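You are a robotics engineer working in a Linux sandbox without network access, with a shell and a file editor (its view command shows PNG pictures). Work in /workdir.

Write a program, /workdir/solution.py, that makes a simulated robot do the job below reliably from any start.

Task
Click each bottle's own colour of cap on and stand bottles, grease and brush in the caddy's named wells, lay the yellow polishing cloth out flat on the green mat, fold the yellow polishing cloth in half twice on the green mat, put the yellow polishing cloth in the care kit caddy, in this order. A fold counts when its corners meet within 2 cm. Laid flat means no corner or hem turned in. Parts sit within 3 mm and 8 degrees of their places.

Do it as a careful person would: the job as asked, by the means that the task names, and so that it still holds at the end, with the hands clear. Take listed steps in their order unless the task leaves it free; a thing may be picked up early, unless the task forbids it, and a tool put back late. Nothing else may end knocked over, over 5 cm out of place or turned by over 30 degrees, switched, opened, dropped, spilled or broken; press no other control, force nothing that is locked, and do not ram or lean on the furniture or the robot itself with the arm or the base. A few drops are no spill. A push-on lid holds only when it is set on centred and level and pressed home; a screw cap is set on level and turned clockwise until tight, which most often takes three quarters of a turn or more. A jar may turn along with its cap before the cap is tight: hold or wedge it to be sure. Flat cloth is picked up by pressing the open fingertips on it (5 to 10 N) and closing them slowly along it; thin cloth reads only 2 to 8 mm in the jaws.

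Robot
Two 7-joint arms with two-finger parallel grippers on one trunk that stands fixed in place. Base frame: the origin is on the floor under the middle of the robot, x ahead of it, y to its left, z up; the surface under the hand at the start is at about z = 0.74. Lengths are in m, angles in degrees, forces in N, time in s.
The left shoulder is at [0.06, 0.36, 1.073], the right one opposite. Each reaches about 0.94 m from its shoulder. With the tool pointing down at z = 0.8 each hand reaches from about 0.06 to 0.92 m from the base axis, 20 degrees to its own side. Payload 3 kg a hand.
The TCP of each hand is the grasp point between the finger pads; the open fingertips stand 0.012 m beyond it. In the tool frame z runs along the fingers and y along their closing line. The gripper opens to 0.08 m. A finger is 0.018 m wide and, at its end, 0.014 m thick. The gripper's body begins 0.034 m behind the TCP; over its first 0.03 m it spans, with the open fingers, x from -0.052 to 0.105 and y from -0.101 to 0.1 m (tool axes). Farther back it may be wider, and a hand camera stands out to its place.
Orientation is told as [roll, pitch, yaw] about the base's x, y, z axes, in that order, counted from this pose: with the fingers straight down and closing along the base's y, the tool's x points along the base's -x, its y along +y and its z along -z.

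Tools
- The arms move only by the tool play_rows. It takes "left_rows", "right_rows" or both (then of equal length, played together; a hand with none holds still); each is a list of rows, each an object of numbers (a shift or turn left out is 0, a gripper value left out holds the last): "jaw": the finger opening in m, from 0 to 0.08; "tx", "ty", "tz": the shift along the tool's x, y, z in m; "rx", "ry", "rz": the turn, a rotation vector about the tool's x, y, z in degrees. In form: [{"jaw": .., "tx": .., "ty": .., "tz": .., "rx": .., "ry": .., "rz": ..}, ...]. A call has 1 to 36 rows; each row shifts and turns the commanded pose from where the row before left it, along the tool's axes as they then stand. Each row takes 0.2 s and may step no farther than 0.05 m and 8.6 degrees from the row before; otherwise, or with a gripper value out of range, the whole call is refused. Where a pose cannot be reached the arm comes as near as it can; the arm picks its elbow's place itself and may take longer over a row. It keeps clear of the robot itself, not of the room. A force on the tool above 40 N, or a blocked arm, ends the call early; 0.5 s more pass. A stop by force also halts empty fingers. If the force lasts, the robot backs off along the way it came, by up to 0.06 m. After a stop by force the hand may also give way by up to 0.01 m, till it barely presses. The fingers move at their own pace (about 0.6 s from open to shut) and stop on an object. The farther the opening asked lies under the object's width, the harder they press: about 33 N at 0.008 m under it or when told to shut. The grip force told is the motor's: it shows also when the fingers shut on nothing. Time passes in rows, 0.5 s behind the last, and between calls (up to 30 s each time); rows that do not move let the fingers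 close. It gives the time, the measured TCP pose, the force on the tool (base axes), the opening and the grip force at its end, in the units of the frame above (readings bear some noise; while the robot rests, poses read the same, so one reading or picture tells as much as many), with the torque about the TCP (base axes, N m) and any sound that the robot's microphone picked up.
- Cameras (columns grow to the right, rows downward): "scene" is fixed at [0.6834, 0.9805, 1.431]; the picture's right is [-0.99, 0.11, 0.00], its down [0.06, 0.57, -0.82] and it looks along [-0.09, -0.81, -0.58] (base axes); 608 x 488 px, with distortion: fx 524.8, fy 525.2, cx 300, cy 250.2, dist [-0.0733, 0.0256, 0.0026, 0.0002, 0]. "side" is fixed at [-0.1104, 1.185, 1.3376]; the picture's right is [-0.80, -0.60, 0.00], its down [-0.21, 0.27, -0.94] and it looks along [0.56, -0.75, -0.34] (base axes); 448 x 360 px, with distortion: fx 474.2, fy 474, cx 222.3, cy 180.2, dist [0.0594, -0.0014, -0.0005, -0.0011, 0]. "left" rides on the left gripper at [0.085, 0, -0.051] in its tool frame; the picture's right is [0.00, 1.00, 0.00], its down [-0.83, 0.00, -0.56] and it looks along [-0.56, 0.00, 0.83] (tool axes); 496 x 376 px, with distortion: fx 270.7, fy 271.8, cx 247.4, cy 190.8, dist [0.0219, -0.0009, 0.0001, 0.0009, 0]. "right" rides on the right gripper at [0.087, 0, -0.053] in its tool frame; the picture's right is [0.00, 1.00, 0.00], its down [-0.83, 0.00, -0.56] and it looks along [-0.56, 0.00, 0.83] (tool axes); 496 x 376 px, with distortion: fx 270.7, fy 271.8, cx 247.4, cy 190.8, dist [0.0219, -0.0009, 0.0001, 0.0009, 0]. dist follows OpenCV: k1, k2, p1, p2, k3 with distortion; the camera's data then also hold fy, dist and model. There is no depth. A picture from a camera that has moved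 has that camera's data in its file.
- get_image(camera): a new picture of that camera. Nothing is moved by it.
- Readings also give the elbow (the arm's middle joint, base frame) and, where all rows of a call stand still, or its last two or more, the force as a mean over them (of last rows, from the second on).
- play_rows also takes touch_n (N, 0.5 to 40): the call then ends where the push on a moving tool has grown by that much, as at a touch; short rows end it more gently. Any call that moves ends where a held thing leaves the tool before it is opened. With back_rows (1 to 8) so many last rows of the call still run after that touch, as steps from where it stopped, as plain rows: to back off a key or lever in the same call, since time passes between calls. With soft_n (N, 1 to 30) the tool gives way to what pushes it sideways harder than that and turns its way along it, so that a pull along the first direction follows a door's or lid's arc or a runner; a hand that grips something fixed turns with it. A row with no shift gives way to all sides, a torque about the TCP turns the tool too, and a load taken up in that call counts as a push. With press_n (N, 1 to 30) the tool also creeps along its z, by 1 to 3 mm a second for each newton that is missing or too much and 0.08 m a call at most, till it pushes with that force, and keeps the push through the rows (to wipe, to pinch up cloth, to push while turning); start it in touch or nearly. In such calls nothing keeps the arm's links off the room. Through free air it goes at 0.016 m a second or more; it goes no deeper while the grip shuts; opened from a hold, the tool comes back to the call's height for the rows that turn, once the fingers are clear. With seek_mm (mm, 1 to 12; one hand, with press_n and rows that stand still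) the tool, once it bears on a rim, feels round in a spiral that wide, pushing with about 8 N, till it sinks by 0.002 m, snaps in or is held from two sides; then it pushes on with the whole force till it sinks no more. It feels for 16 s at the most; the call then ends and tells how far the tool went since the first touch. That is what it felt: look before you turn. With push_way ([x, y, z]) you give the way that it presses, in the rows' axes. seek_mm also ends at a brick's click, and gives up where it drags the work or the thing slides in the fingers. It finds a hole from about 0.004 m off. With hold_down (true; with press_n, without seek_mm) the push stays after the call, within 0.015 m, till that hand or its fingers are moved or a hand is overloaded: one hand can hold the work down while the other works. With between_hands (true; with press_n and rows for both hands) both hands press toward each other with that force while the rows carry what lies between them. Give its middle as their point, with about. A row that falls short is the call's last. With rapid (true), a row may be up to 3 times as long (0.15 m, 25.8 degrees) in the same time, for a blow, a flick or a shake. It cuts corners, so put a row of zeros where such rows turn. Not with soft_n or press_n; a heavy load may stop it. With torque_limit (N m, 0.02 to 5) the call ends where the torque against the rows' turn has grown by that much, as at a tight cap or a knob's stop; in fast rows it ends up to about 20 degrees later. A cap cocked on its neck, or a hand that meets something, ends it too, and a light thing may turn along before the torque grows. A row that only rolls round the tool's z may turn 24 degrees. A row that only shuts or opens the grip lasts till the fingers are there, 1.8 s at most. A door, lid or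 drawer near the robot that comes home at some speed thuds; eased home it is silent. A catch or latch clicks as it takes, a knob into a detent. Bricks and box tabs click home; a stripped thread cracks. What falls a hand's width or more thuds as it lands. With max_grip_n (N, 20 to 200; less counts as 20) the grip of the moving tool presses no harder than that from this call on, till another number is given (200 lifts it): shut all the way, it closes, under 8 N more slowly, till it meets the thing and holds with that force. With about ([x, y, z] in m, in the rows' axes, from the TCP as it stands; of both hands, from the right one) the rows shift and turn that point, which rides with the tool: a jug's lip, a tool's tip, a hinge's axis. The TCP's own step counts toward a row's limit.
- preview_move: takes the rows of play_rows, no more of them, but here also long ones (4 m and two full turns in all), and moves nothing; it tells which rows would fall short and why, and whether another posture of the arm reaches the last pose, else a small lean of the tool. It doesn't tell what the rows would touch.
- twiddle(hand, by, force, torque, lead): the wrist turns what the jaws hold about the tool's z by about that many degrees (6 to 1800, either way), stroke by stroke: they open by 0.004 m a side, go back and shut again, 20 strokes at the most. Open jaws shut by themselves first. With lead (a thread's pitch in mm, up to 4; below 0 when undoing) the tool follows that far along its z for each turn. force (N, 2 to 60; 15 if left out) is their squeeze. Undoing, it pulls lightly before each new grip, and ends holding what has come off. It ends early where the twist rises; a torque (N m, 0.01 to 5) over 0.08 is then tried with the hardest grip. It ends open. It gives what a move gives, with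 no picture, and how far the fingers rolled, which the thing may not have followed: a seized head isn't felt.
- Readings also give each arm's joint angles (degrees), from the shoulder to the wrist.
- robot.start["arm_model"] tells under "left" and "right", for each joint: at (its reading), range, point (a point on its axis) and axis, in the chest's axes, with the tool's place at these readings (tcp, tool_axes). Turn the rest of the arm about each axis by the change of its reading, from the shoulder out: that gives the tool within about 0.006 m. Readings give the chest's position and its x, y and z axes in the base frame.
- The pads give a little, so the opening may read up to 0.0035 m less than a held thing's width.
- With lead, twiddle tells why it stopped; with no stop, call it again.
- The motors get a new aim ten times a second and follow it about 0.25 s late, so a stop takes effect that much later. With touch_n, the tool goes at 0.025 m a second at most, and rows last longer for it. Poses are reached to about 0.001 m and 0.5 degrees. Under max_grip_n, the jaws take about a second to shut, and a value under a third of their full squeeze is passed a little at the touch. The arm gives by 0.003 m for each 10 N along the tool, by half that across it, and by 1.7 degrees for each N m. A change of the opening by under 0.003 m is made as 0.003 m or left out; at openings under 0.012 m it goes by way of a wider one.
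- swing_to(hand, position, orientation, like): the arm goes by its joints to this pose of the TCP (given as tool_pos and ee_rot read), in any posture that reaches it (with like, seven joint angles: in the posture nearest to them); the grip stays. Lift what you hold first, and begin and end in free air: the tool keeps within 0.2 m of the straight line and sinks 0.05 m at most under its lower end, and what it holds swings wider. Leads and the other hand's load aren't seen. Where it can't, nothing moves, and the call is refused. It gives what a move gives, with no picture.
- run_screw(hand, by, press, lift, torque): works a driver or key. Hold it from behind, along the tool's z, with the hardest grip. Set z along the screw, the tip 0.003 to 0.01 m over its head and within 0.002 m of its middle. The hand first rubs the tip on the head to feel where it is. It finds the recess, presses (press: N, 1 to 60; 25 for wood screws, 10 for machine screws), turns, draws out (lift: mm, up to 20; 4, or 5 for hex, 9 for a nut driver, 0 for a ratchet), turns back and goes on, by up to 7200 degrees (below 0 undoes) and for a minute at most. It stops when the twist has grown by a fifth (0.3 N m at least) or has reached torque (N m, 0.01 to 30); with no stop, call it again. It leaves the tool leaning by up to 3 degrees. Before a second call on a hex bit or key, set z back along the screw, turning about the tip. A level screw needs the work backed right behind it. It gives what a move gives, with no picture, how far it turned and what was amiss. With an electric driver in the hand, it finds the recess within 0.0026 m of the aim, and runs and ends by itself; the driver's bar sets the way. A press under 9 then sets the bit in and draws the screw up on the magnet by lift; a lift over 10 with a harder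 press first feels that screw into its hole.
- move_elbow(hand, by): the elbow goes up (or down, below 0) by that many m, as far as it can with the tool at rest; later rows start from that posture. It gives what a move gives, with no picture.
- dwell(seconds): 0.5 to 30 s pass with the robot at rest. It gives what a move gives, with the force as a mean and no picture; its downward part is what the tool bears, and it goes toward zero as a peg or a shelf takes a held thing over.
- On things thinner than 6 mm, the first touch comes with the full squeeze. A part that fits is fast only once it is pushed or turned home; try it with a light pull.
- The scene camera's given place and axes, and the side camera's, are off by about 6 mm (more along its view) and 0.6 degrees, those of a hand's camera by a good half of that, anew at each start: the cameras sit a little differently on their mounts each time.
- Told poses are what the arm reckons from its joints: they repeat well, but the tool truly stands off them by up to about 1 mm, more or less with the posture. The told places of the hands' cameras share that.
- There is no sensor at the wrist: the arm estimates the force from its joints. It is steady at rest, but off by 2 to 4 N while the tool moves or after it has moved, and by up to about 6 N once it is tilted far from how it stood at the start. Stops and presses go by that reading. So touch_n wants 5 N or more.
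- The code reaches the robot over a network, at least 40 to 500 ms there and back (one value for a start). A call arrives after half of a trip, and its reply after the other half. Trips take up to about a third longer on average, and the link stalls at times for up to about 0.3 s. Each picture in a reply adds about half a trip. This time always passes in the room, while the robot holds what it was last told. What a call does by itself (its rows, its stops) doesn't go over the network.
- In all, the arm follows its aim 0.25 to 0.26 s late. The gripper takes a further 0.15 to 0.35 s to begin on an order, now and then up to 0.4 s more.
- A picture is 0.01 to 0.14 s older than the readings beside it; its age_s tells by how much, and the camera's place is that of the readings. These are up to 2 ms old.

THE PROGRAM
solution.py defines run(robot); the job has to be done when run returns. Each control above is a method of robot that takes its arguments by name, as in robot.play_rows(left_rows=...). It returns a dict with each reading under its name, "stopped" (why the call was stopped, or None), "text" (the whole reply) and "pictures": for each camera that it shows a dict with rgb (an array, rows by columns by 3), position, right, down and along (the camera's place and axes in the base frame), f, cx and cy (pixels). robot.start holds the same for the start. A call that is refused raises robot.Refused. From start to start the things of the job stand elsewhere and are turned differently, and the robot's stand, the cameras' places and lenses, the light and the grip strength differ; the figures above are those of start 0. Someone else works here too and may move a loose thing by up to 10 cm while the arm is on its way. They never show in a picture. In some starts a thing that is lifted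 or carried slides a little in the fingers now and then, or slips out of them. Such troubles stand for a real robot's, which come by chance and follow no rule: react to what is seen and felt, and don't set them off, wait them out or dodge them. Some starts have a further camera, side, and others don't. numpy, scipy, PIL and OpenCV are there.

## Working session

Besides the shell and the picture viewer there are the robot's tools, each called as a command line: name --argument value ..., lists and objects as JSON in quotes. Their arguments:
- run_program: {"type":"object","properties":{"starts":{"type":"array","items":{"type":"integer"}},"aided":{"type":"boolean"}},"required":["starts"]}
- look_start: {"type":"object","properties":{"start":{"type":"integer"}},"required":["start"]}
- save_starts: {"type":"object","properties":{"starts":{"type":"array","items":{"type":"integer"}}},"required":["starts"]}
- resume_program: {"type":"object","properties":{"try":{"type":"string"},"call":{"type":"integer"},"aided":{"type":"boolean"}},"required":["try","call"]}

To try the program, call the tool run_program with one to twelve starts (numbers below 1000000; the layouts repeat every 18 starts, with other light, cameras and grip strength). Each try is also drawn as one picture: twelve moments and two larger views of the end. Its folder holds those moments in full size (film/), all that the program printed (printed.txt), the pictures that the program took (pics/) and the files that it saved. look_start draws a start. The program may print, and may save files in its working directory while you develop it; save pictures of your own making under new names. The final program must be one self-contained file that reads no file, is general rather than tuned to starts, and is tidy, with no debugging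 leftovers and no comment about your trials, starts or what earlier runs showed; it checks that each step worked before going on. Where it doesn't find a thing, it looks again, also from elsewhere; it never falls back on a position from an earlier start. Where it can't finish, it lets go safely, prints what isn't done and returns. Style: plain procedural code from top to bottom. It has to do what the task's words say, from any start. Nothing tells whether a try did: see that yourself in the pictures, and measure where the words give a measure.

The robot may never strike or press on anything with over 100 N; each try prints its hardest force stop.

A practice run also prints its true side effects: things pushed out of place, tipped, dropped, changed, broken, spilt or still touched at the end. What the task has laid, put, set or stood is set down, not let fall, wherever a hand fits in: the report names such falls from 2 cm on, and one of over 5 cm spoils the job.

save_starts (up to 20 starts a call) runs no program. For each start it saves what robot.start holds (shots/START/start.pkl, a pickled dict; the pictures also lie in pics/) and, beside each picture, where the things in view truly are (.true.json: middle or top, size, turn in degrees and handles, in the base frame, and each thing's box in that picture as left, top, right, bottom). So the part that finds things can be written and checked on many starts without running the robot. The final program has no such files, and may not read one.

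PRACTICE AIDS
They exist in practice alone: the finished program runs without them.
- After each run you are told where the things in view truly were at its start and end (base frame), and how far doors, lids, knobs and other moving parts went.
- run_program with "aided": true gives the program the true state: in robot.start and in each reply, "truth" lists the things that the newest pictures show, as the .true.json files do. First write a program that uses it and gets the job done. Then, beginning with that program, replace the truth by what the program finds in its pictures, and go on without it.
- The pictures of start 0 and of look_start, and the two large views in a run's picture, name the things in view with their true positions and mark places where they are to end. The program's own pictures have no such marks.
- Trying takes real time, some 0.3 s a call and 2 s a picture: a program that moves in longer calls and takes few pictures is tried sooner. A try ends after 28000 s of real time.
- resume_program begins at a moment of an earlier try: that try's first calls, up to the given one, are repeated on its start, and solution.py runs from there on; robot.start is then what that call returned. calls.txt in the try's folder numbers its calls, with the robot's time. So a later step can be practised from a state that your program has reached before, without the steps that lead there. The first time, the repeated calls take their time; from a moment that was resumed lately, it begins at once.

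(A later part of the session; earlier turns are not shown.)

```bash
cd /workdir; wc -l src/*.py; cat src/p0_head.py
```

```text
   110 src/dev.py
   182 src/exp.py
    42 src/exp2.py
    31 src/exp3.py
    32 src/exp4.py
    21 src/exp5.py
    19 src/exp6.py
    17 src/exp7.py
    42 src/exp8.py
    74 src/exp9.py
    96 src/p0_head.py
   324 src/p1_motion.py
   427 src/p2_vision.py
   331 src/p3_parts.py
   527 src/p4_cloth.py
    87 src/p5_run.py
     2 src/state.py
  2364 total
"""Packs a bicycle care kit: caps the bottles, fills the caddy, then spreads, folds and stows the cloth.

A pose is [x, y, z, yaw, lean_x, lean_y]: the TCP, the turn about the fingers, and the level
direction in which the fingers lean, with the lean in degrees as its length.
"""
import itertools

import cv2
import numpy as np
from scipy.optimize import least_squares
from scipy.spatial.transform import Rotation

HANDS = ('left', 'right')
OTHER = {'left': 'right', 'right': 'left'}
TABLE = 0.74
MAT_TOP = TABLE + 0.002
CLOTH_LEVEL = MAT_TOP + 0.003
TRAVEL_Z, CARRY_Z = TABLE + 0.16, TABLE + 0.22

# The robot: link lengths, the wrist's reach, the least room between the arms, and the hand as boxes (x, y and z limits in tool axes).
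UPPER_ARM, FOREARM, WRIST_OFFSET, HAND_LENGTH = 0.3266, 0.3928, 0.088, 0.207
REACH, CROWD = 0.703, 0.01
TIP = 0.012
FINGERS_DOWN = np.diag([-1.0, 1.0, -1.0])
CAMERA_AT, SIGHT_LINE = np.array([0.086, 0.0, -0.052]), np.array([-0.42, 0.0, 0.907])
HAND_BOXES = np.array([[[-0.035, 0.035], [-0.102, 0.102], [-0.11, -0.034]],
                       [[-0.053, 0.0], [-0.03, 0.03], [-0.11, -0.034]],
                       [[0.0, 0.106], [-0.025, 0.025], [-0.11, -0.036]],
                       [[-0.06, 0.06], [-0.06, 0.06], [-0.28, -0.11]]])

# The things of the job. A label is its u, v and z on the caddy, its length and its breadth.
MAT_SIZE = np.array([0.44, 0.325])
CADDY_SIZE, CADDY_TOP, CADDY_FLOOR = np.array([0.18, 0.268]), TABLE + 0.022, TABLE + 0.004
LABELS = np.array([[0.0697, -0.0529, CADDY_TOP, 0.0238, 0.0106], [0.0251, -0.0529, CADDY_TOP, 0.0374, 0.0093],
                   [-0.0217, -0.0527, CADDY_TOP, 0.0373, 0.0072], [-0.0665, -0.0526, CADDY_TOP, 0.0371, 0.0084],
                   [-0.0006, 0.0452, CADDY_FLOOR, 0.051, 0.011]])
WELLS = {'brush': (-0.0669, -0.0944), 'grease': (-0.0221, -0.0946), 'wash': (0.0248, -0.0948), 'oil': (0.0678, -0.095)}
TRAY, TRAY_HALF = (0.0, 0.044), 0.083
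BOTTLES = ('oil', 'wash')
CAP_RADIUS, CAP_HEIGHT = 0.0095, 0.02
CAP_SECTIONS = [(True, [(0.0, CAP_RADIUS), (CAP_HEIGHT, CAP_RADIUS)])]
PARTS = {
    'oil': {'colour': 'blue', 'seat': 0.072, 'sections': [
        (True, [(0.0, 0.0145), (0.027, 0.0145)]), (False, [(0.027, 0.0145), (0.052, 0.0145)]),
        (True, [(0.052, 0.0145), (0.064, 0.0145), (0.072, 0.007)]), (False, [(0.072, 0.006), (0.078, 0.006), (0.088, 0.002)])]},
    'wash': {'colour': 'green', 'seat': 0.082, 'sections': [
        (True, [(0.0, 0.0175), (0.028, 0.0175)]), (False, [(0.028, 0.0175), (0.061, 0.0175)]),
        (True, [(0.061, 0.0175), (0.074, 0.0175), (0.082, 0.007)]), (False, [(0.082, 0.006), (0.088, 0.006), (0.098, 0.002)])]},
    'oil cap': {'colour': 'blue', 'sections': CAP_SECTIONS},
    'wash cap': {'colour': 'green', 'sections': CAP_SECTIONS},
    'brush': {'colour': 'wood', 'sections': [(False, [(0.0, 0.01), (0.02, 0.01)]), (True, [(0.02, 0.01), (0.036, 0.01)])]},
    'grease': {'colour': 'light', 'sections': [(False, [(0.0, 0.02), (0.038, 0.02)]), (True, [(0.038, 0.02)])]}}

# Places to look at on the bench (u, v), and from how far.
LOOKOUTS = ((-0.3, 0.04, 0.38), (-0.29, -0.26, 0.38), (-0.08, -0.05, 0.38), (-0.45, -0.3, 0.3), (-0.45, 0.02, 0.3),
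            (-0.27, -0.15, 0.26), (-0.27, 0.08, 0.26), (-0.27, -0.36, 0.26), (0.05, 0.0, 0.38))
CLOTH_LOOKOUTS = ((-0.42, -0.3), (-0.08, 0.0), (-0.3, 0.0), (0.1, 0.0), (-0.2, -0.3))

# The length of the cloth's side, and the least and the most that its outline measures after one and after two good folds.
SIDE = 0.27
FOLDED = {1: ((0.27, 0.132), (0.29, 0.15)), 2: ((0.135, 0.128), (0.151, 0.151))}
# How the cloth is pinched: at a corner, well inside its edge, at the middle of a hem, at the middle of its first fold, and by its
# second fold. For each the opening, how far in from the cloth's edge and then along the closing line, the push, the least that it
# reads in the jaws, and whether the inner finger stays put while the outer one sweeps the edge up.
PINCHES = {'corner': {'jaw': 0.034, 'inset': 0.0105, 'depth': 0.003, 'tilt': 0, 'roll': 3, 'press': 8, 'least': 0.001, 'sweep': True},
           'body': {'jaw': 0.04, 'inset': 0.045, 'depth': 0.0, 'tilt': 0, 'roll': 0, 'press': 8, 'least': 0.001, 'sweep': False},
           'hem': {'jaw': 0.044, 'inset': 0.012, 'depth': 0.0, 'tilt': 0, 'roll': 0, 'press': 8, 'least': 0.001, 'sweep': False},
           'centre': {'jaw': 0.044, 'inset': 0.014, 'depth': 0.0, 'tilt': 0, 'roll': 0, 'press': 8, 'least': 0.0029, 'sweep': False},
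           'spine': {'jaw': 0.06, 'inset': 0.028, 'depth': 0.0, 'tilt': 0, 'roll': 0, 'press': 10, 'least': 0.002, 'sweep': True}}
# The ways on which the hands lay the cloth: how far past the place that it is to lie on, how high, and how far the fingers lean.
# Two hands lay it whole or halved, from in front of the bench or else from over it. One hand lays it by a corner or by its centre.
TWO_HAND_PATHS = {
    'whole': (np.array([(-0.22, 0.29, 0), (-0.22, 0.12, 0), (-0.16, 0.05, 0), (0.07, 0.035, 0), (0.1, 0.02, 0)]),
              np.array([(-0.2, 0.3, 0), (-0.2, 0.265, 0), (-0.12, 0.24, 0), (-0.04, 0.19, 0), (0.04, 0.11, 0), (0.09, 0.04, 0), (0.11, 0.02, 0)])),
    'halved': (np.array([(-0.21, 0.17, 0), (-0.21, 0.06, 0), (-0.17, 0.035, 0), (0.02, 0.02, 0)]),
               np.array([(-0.15, 0.165, 30), (-0.1, 0.125, 30), (-0.03, 0.1, 30), (0.05, 0.04, 20), (0.06, 0.022, 5)]))}
TWO_HAND_PATHS['roughly'] = (TWO_HAND_PATHS['whole'][0] + np.outer([0, 0, 0, 1, 1], [0.035, 0, 0]), TWO_HAND_PATHS['whole'][1])
KITE_PATH = np.array([(-0.22, 0.42), (-0.23, 0.3), (-0.23, 0.12), (-0.16, 0.05), (0.14, 0.028)])
CENTRE_PATH = ((-0.225, 0.21, 35), (-0.225, 0.07, 35), (-0.17, 0.04, 35), (0.04, 0.03, 25))
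STOW_PATH = ((-0.2, 0.04), (-0.12, 0.046), (-0.06, 0.046), (0.005, 0.04), (0.025, 0.027))
# The height at which fingertips just brush flat cloth, and how far the outline falls short of a corner that is curled.
SKIM, CURLED = MAT_TOP + 0.0055, 0.0075
# Shut fingers read less than the first with no cloth between them, and more than the second where they have jammed on the way.
EMPTY, JAMMED = 0.001, 0.007

TRIES, CLOTH_STEPS = 5, 30

robot = None
readings = {}      # the newest value of every reading
aims = {}          # hand -> the pose it was last sent to
mounts = {}        # hand -> correction of its camera's place and turn
world = {}         # what has been found on the bench


class Trouble(Exception):
    """A step did not go as planned; the caller looks again and retries."""
```

```bash
cd /workdir; cat src/p1_motion.py
```

```text
# ---------------------------------------------------------------- geometry

def heading(angle):
    return np.array([np.cos(np.radians(angle)), np.sin(np.radians(angle))])


def angle_of(vector):
    return np.degrees(np.arctan2(vector[1], vector[0]))


def wrap(angle, period=360.0):
    return (angle + period / 2) % period - period / 2


def unit(vector):
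    return vector / max(np.linalg.norm(vector), 1e-9)


def distance(a, b):
    """Level distance between two points."""
    return float(np.hypot(a[0] - b[0], a[1] - b[1]))


def at_height(point, z):
    return np.array([point[0], point[1], z])


def make_pose(point, yaw, lean=(0.0, 0.0)):
    return np.array([*point, yaw, *lean], float)


def tilted(point, yaw, tilt):
    """A pose that leans about the fingers' closing line; a tilt above 0 points them away from the camera."""
    return make_pose(point, yaw, tilt * heading(yaw))


def shifted(pose, dx=0.0, dy=0.0, dz=0.0):
    return pose + [dx, dy, dz, 0, 0, 0]


def tool_axes(pose):
    lean, turn = (cv2.Rodrigues(np.radians(vector))[0] for vector in ([pose[5], -pose[4], 0.0], [0.0, 0.0, pose[3]]))
    return lean @ turn @ FINGERS_DOWN


def measured(hand):
    """The TCP and the tool's axes as they read."""
    turn = Rotation.from_euler('xyz', readings[hand + '_ee_rot'], degrees=True).as_matrix()
    return np.array(readings[hand + '_tool_pos']), turn @ FINGERS_DOWN


def measured_pose(hand):
    """The pose as it reads, with the yaw unwrapped the way the wrist is wound."""
    point, axes = measured(hand)
    lean = unit(axes[:2, 2]) * np.degrees(np.arccos(np.clip(-axes[2, 2], -1, 1)))
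    yaw = angle_of(-(tool_axes(make_pose(point, 0, lean)) @ FINGERS_DOWN).T @ axes[:, 0])
    joints = readings[hand + '_joint angles']
    wound = (joints[6] - joints[0] - joints[2]) * (1 if hand == 'left' else -1)
    return make_pose(point, wound + wrap(yaw - wound), lean)


def bench_point(u, v, z=TABLE):
    """Bench axes start at the mat's middle: u runs away from the caddy, v away from the wall."""
    return at_height(world['mat'] + u * heading(world['mat_yaw']) + v * heading(world['mat_yaw'] + 90), z)


def bench_coords(points):
    axes = np.array([heading(world['mat_yaw']), heading(world['mat_yaw'] + 90)])
    return (np.asarray(points)[..., :2] - world['mat']) @ axes.T


# ---------------------------------------------------------------- what an arm can do

def shoulder(hand):
    return np.array(readings['chest position']) + world['shoulders'][hand]


def bearing(hand, point):
    return angle_of(point[:2] - shoulder(hand)[:2])


def wrist_of(hand, point, axes):
    flange = point - HAND_LENGTH * axes[:, 2]
    arm = unit(flange - shoulder(hand))
    return flange - WRIST_OFFSET * unit(arm - (arm @ axes[:, 2]) * axes[:, 2])


def stretch(hand, pose):
    return np.linalg.norm(wrist_of(hand, pose[:3], tool_axes(pose)) - shoulder(hand))


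def can_reach(hand, pose):
    twist = (pose[3] - bearing(hand, pose)) * (1 if hand == 'left' else -1)
    return 0.22 < stretch(hand, pose) <= REACH + 1e-3 and -200 <= twist <= 105


def reaching(hand, point, yaw, lean=(0.0, 0.0)):
    """A pose at a point that leans farther outward, if the reach demands it."""
    for extra in range(47):
        pose = make_pose(point, yaw, lean + extra * heading(bearing(hand, point)))
        if stretch(hand, pose) <= REACH:
            break
    return pose


def in_reach(hand, point):
    return stretch(hand, make_pose(point, 0, 45 * heading(bearing(hand, point)))) <= REACH


def yaw_choices(hand, point, yaw, period=180):
    """The yaws, a period apart, that the wrist can take at a point."""
    side = 1 if hand == 'left' else -1
    first = bearing(hand, point) + wrap(yaw - bearing(hand, point))
    return [y for y in first + np.arange(-360, 361, period) if -200 <= (y - bearing(hand, point)) * side <= 105]


def hand_boxes(jaw):
    finger = [[[-0.009, 0.009], [jaw / 2, jaw / 2 + 0.014], [-0.01, TIP]],
              [[-0.011, 0.011], [jaw / 2, jaw / 2 + 0.027], [-0.034, -0.01]]]
    twin = [[x, [-y[1], -y[0]], z] for x, y, z in finger]
    return np.concatenate([HAND_BOXES, finger, twin])


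def box_corners(pose, boxes):
    corners = np.array([corner for box in boxes for corner in itertools.product(*box)])
    return pose[:3] + corners @ tool_axes(pose).T


def gap_to_points(pose, boxes, points):
    if not len(points):
        return 1.0
    local = ((points - pose[:3]) @ tool_axes(pose))[:, None, :]
    outside = np.maximum(np.maximum(boxes[:, :, 0] - local, local - boxes[:, :, 1]), 0)
    return float(np.linalg.norm(outside, axis=2).min())


def room_gap(pose, jaw=0.08, points=()):
    """The hand's least distance from the wall, the bench top (its fingers aside) and the points."""
    body = box_corners(pose, HAND_BOXES)
    return min(body[:, 2].min() - MAT_TOP, bench_coords(body)[:, 1].min() - world['wall'] - 0.01,
               gap_to_points(pose, hand_boxes(jaw), points))


def wrist_clears(hand, pose, points):
    """Whether the wrist, which sinks as the hand leans, stays above the points."""
    offsets = points - wrist_of(hand, pose[:3], tool_axes(pose))
    return not ((np.hypot(offsets[:, 0], offsets[:, 1]) < 0.15) & (offsets[:, 2] > -0.066)).any()


def poses_at(hand, point, yaws, jaw, points, tilts=(0,), under=(), lean=(0.0, 0.0)):
    """The ways to have the TCP at a point, come from above, each as its cost and its pose."""
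    tall, points = points[points[:, 2] > TABLE + 0.07], points[np.linalg.norm(points[:, :2] - point[:2], axis=1) < 0.17]
    options = []
    for tilt, wanted in itertools.product(tilts, yaws):
        for yaw in yaw_choices(hand, point, wanted, 360):
            pose = tilted(point + [0, 0, 1e-4 * abs(tilt)], yaw, tilt) + [0, 0, 0, 0, *lean]
            if can_reach(hand, pose) and can_reach(hand, shifted(pose, dz=0.12)) and gap_to_points(pose, HAND_BOXES, under) > 0.002:
                gap = room_gap(pose, jaw, points)
                if gap > 0.003 and wrist_clears(hand, pose, tall) and unhindered(hand, pose) and unhindered(hand, shifted(pose, dz=0.12)):
                    cost = (abs(yaw - bearing(hand, point)) + 0.3 * abs(yaw - aims[hand][3])) / 120 + abs(tilt) / 10
                    options.append((cost + 150 * max(0.02 - gap, 0), pose))
    return options


def cheapest(options):
    """Of some tuples that begin with a cost, the one that costs least; None if there is none."""
    return min((option for option in options if option and np.isfinite(option[0])), key=lambda option: option[0], default=None)


def arm_spheres(hand, pose):
    """The arm, elbow up, with the room that the robot keeps round it, as spheres: rows of x, y, z and radius."""
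    axes, start = tool_axes(pose), shoulder(hand)
    wrist = wrist_of(hand, pose[:3], axes)
    span = min(np.linalg.norm(wrist - start), UPPER_ARM + FOREARM - 1e-3)
    along = unit(wrist - start)
    ahead = (span ** 2 + UPPER_ARM ** 2 - FOREARM ** 2) / (2 * span)
    elbow = start + along * ahead + unit([0, 0, 1] - along * along[2]) * np.sqrt(max(UPPER_ARM ** 2 - ahead ** 2, 0))
    spheres = [[*p, 0.085] for p in np.linspace(start, elbow, 4)] + [[*p, 0.085] for p in np.linspace(elbow, wrist, 7)]
    for x, y, z, radius in ((0, 0, -0.26, 0.075), (0, 0, -0.2, 0.075), (0, 0, -0.135, 0.06), (0, -0.07, -0.07, 0.042),
                            (0, 0, -0.07, 0.052), (0, 0.07, -0.07, 0.042), (0.088, 0, -0.06, 0.028), (0, 0, -0.01, 0.03)):
        spheres.append([*(pose[:3] + axes @ [x, y, z]), radius])
    return np.array(spheres)


def arms_gap(poses):
    a, b = (arm_spheres(hand, poses[hand]) for hand in HANDS)
    return float((np.linalg.norm(a[:, None, :3] - b[:, :3], axis=2) - a[:, 3:] - b[:, 3]).min())


# ---------------------------------------------------------------- moving

def call(control, **arguments):
    try:
        reply = getattr(robot, control)(**arguments)
    except robot.Refused as refusal:
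        raise Trouble(f'{control} was refused: {refusal}')
    readings.update({name: value for name, value in reply.items() if name != 'pictures'})
    return reply


def rows_through(hand, poses):
    point, axes = measured(hand)
    rows = []
    for pose in poses:
        next_axes = tool_axes(pose)
        step = [*(axes.T @ (pose[:3] - point)), *Rotation.from_matrix(axes.T @ next_axes).as_rotvec(degrees=True)]
        rows.append(dict(zip(('tx', 'ty', 'tz', 'rx', 'ry', 'rz'), map(float, step))))
        point, axes = pose[:3], next_axes
    return rows


def miss(hand, pose):
    """How far the hand stands from a pose, a degree counting as 2 mm."""
    point, axes = measured(hand)
    turn = Rotation.from_matrix(axes.T @ tool_axes(pose)).magnitude()
    return np.linalg.norm(point - pose[:3]) + 0.002 * np.degrees(turn)


def move_hands(paths, step=0.04, turn=7.0, jaw=None, rest=0, **options):
    """Moves one or both hands through their waypoints. Tells whether a touch that was asked for ended it."""
    now = {hand: aims[hand] if miss(hand, aims[hand]) < 0.003 else measured_pose(hand) for hand in paths}
    poses = {hand: [] for hand in paths}
    for waypoints in zip(*paths.values()):
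        legs = [goal - now[hand] for hand, goal in zip(paths, waypoints)]
        count = max(max(np.linalg.norm(leg[:3]) / step, (abs(leg[3]) + np.linalg.norm(leg[4:])) / turn) for leg in legs)
        count = max(1, int(np.ceil(count - 1e-6)))
        for hand, goal in zip(paths, waypoints):
            poses[hand] += list(np.linspace(now[hand], goal, count + 1)[1:])
            now[hand] = goal
    for hand in paths:
        poses[hand] += [now[hand]] * rest
    while any(poses.values()):
        rows = {hand + '_rows': rows_through(hand, poses[hand][:36]) for hand in paths}
        for hand in paths:
            if jaw is not None:
                rows[hand + '_rows'][0]['jaw'] = float(jaw)
            aims[hand], poses[hand] = poses[hand][:36][-1], poses[hand][36:]
        stopped = call('play_rows', **rows, **options)['stopped']
        if not stopped and astray(paths) and 'out of reach' not in readings['text']:
            stopped = call('play_rows', **{hand + '_rows': rows_through(hand, [aims[hand]]) for hand in paths})['stopped']
        if stopped or astray(paths):
            aims.update({hand: measured_pose(hand) for hand in paths})
            if stopped and 'as much as was asked' in stopped:
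                return True
            raise Trouble(stopped or 'an arm fell short')
    return False


def astray(hands):
    return any(miss(hand, aims[hand]) > 0.012 for hand in hands)


def move(hand, *waypoints, **options):
    return move_hands({hand: waypoints}, **options)


def set_jaws(hands, jaw, **options):
    """Opens or shuts the fingers where the hands stand."""
    stopped = call('play_rows', **{hand + '_rows': [{'jaw': float(jaw)}, {}] for hand in hands}, **options)['stopped']
    if stopped and jaw == 0:
        aims.update({hand: measured_pose(hand) for hand in hands})
        raise Trouble(stopped)


def width(hand):
    return readings[hand + '_width']


def lifted(hand, pose, z):
    """The same pose, no lower than z, leaning more if the reach demands it."""
    return reaching(hand, at_height(pose, max(pose[2], z)), pose[3], pose[4:])


def path_gap(hand, waypoints):
    """How near a hand's arm comes to the other one on its way through some poses."""
    path = np.concatenate([np.linspace(a, b, 6)[1:] for a, b in zip([aims[hand]] + waypoints, waypoints)])
    return min(arms_gap({hand: pose, OTHER[hand]: aims[OTHER[hand]]}) for pose in path)


def unhindered(hand, pose):
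    """Whether a pose is clear of the other arm, if that one holds the cloth and so can't make way."""
    return OTHER[hand] not in world['pinched'] or arms_gap({hand: pose, OTHER[hand]: aims[OTHER[hand]]}) > 0.012


def make_way(hand, waypoints):
    if OTHER[hand] not in world['pinched'] and path_gap(hand, waypoints) < 0.05:
        park(OTHER[hand], [aims[hand]] + waypoints)


def travel(hand, goal, z=TRAVEL_Z, **options):
    """Up, across above everything on the bench and round the other arm, and down to the goal."""
    raise_elbow(hand)
    legs = [lifted(hand, aims[hand], z), lifted(hand, goal, z), goal]
    if distance(aims[hand], goal) < 0.02 and abs(aims[hand][3] - goal[3]) < 10:
        legs = [goal]
    make_way(hand, legs)
    if len(legs) > 1 and path_gap(hand, legs) < 0.02:
        middle = (legs[0] + legs[1]) / 2
        bends = [shifted(middle, *(aside * unit((middle - aims[OTHER[hand]])[:2]))) for aside in (0.0, 0.06, 0.12, 0.2, 0.3)]
        routes = [[legs[0], lifted(hand, bend, z), *legs[1:]] for bend in bends if in_reach(hand, bend[:3])]
        legs = max(routes or [legs], key=lambda route: min(path_gap(hand, route), 0.03))
    starts = [aims[hand]] + legs
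    move(hand, *([leg for leg, start in zip(legs, starts) if np.abs(leg - start).max() > 1e-4] or [goal]), **options)


def park(hand, others):
    """Takes a hand back near its shoulder, clear of the wall and of the poses that the other hand is to take."""
    options = []
    for angle, span in itertools.product(range(-75, 76, 15), (0.3, 0.38, 0.5)):
        pose = make_pose(at_height(shoulder(hand)[:2] + span * heading(angle), TABLE + 0.36), angle)
        gap = min(arms_gap({hand: pose, OTHER[hand]: other}) for other in others)
        options.append((min(gap, 0.22) - 5 * max(0.07 - room_gap(pose), 0) - 0.03 * distance(pose, aims[hand]) - 2e-4 * abs(angle), pose))
    goal = max(options, key=lambda option: option[0])[1]
    if miss(hand, goal) > 0.02:
        move(hand, lifted(hand, aims[hand], TRAVEL_Z + 0.05), goal)
        raise_elbow(hand)


def raise_elbow(hand):
    """Undoes the sideways drift of the elbow that turns of the wrist bring about."""
    if abs(readings[hand + '_joint angles'][2]) > 45 and aims[hand][2] > TRAVEL_Z - 0.05:
        call('move_elbow', hand=hand, by=0.3)
```

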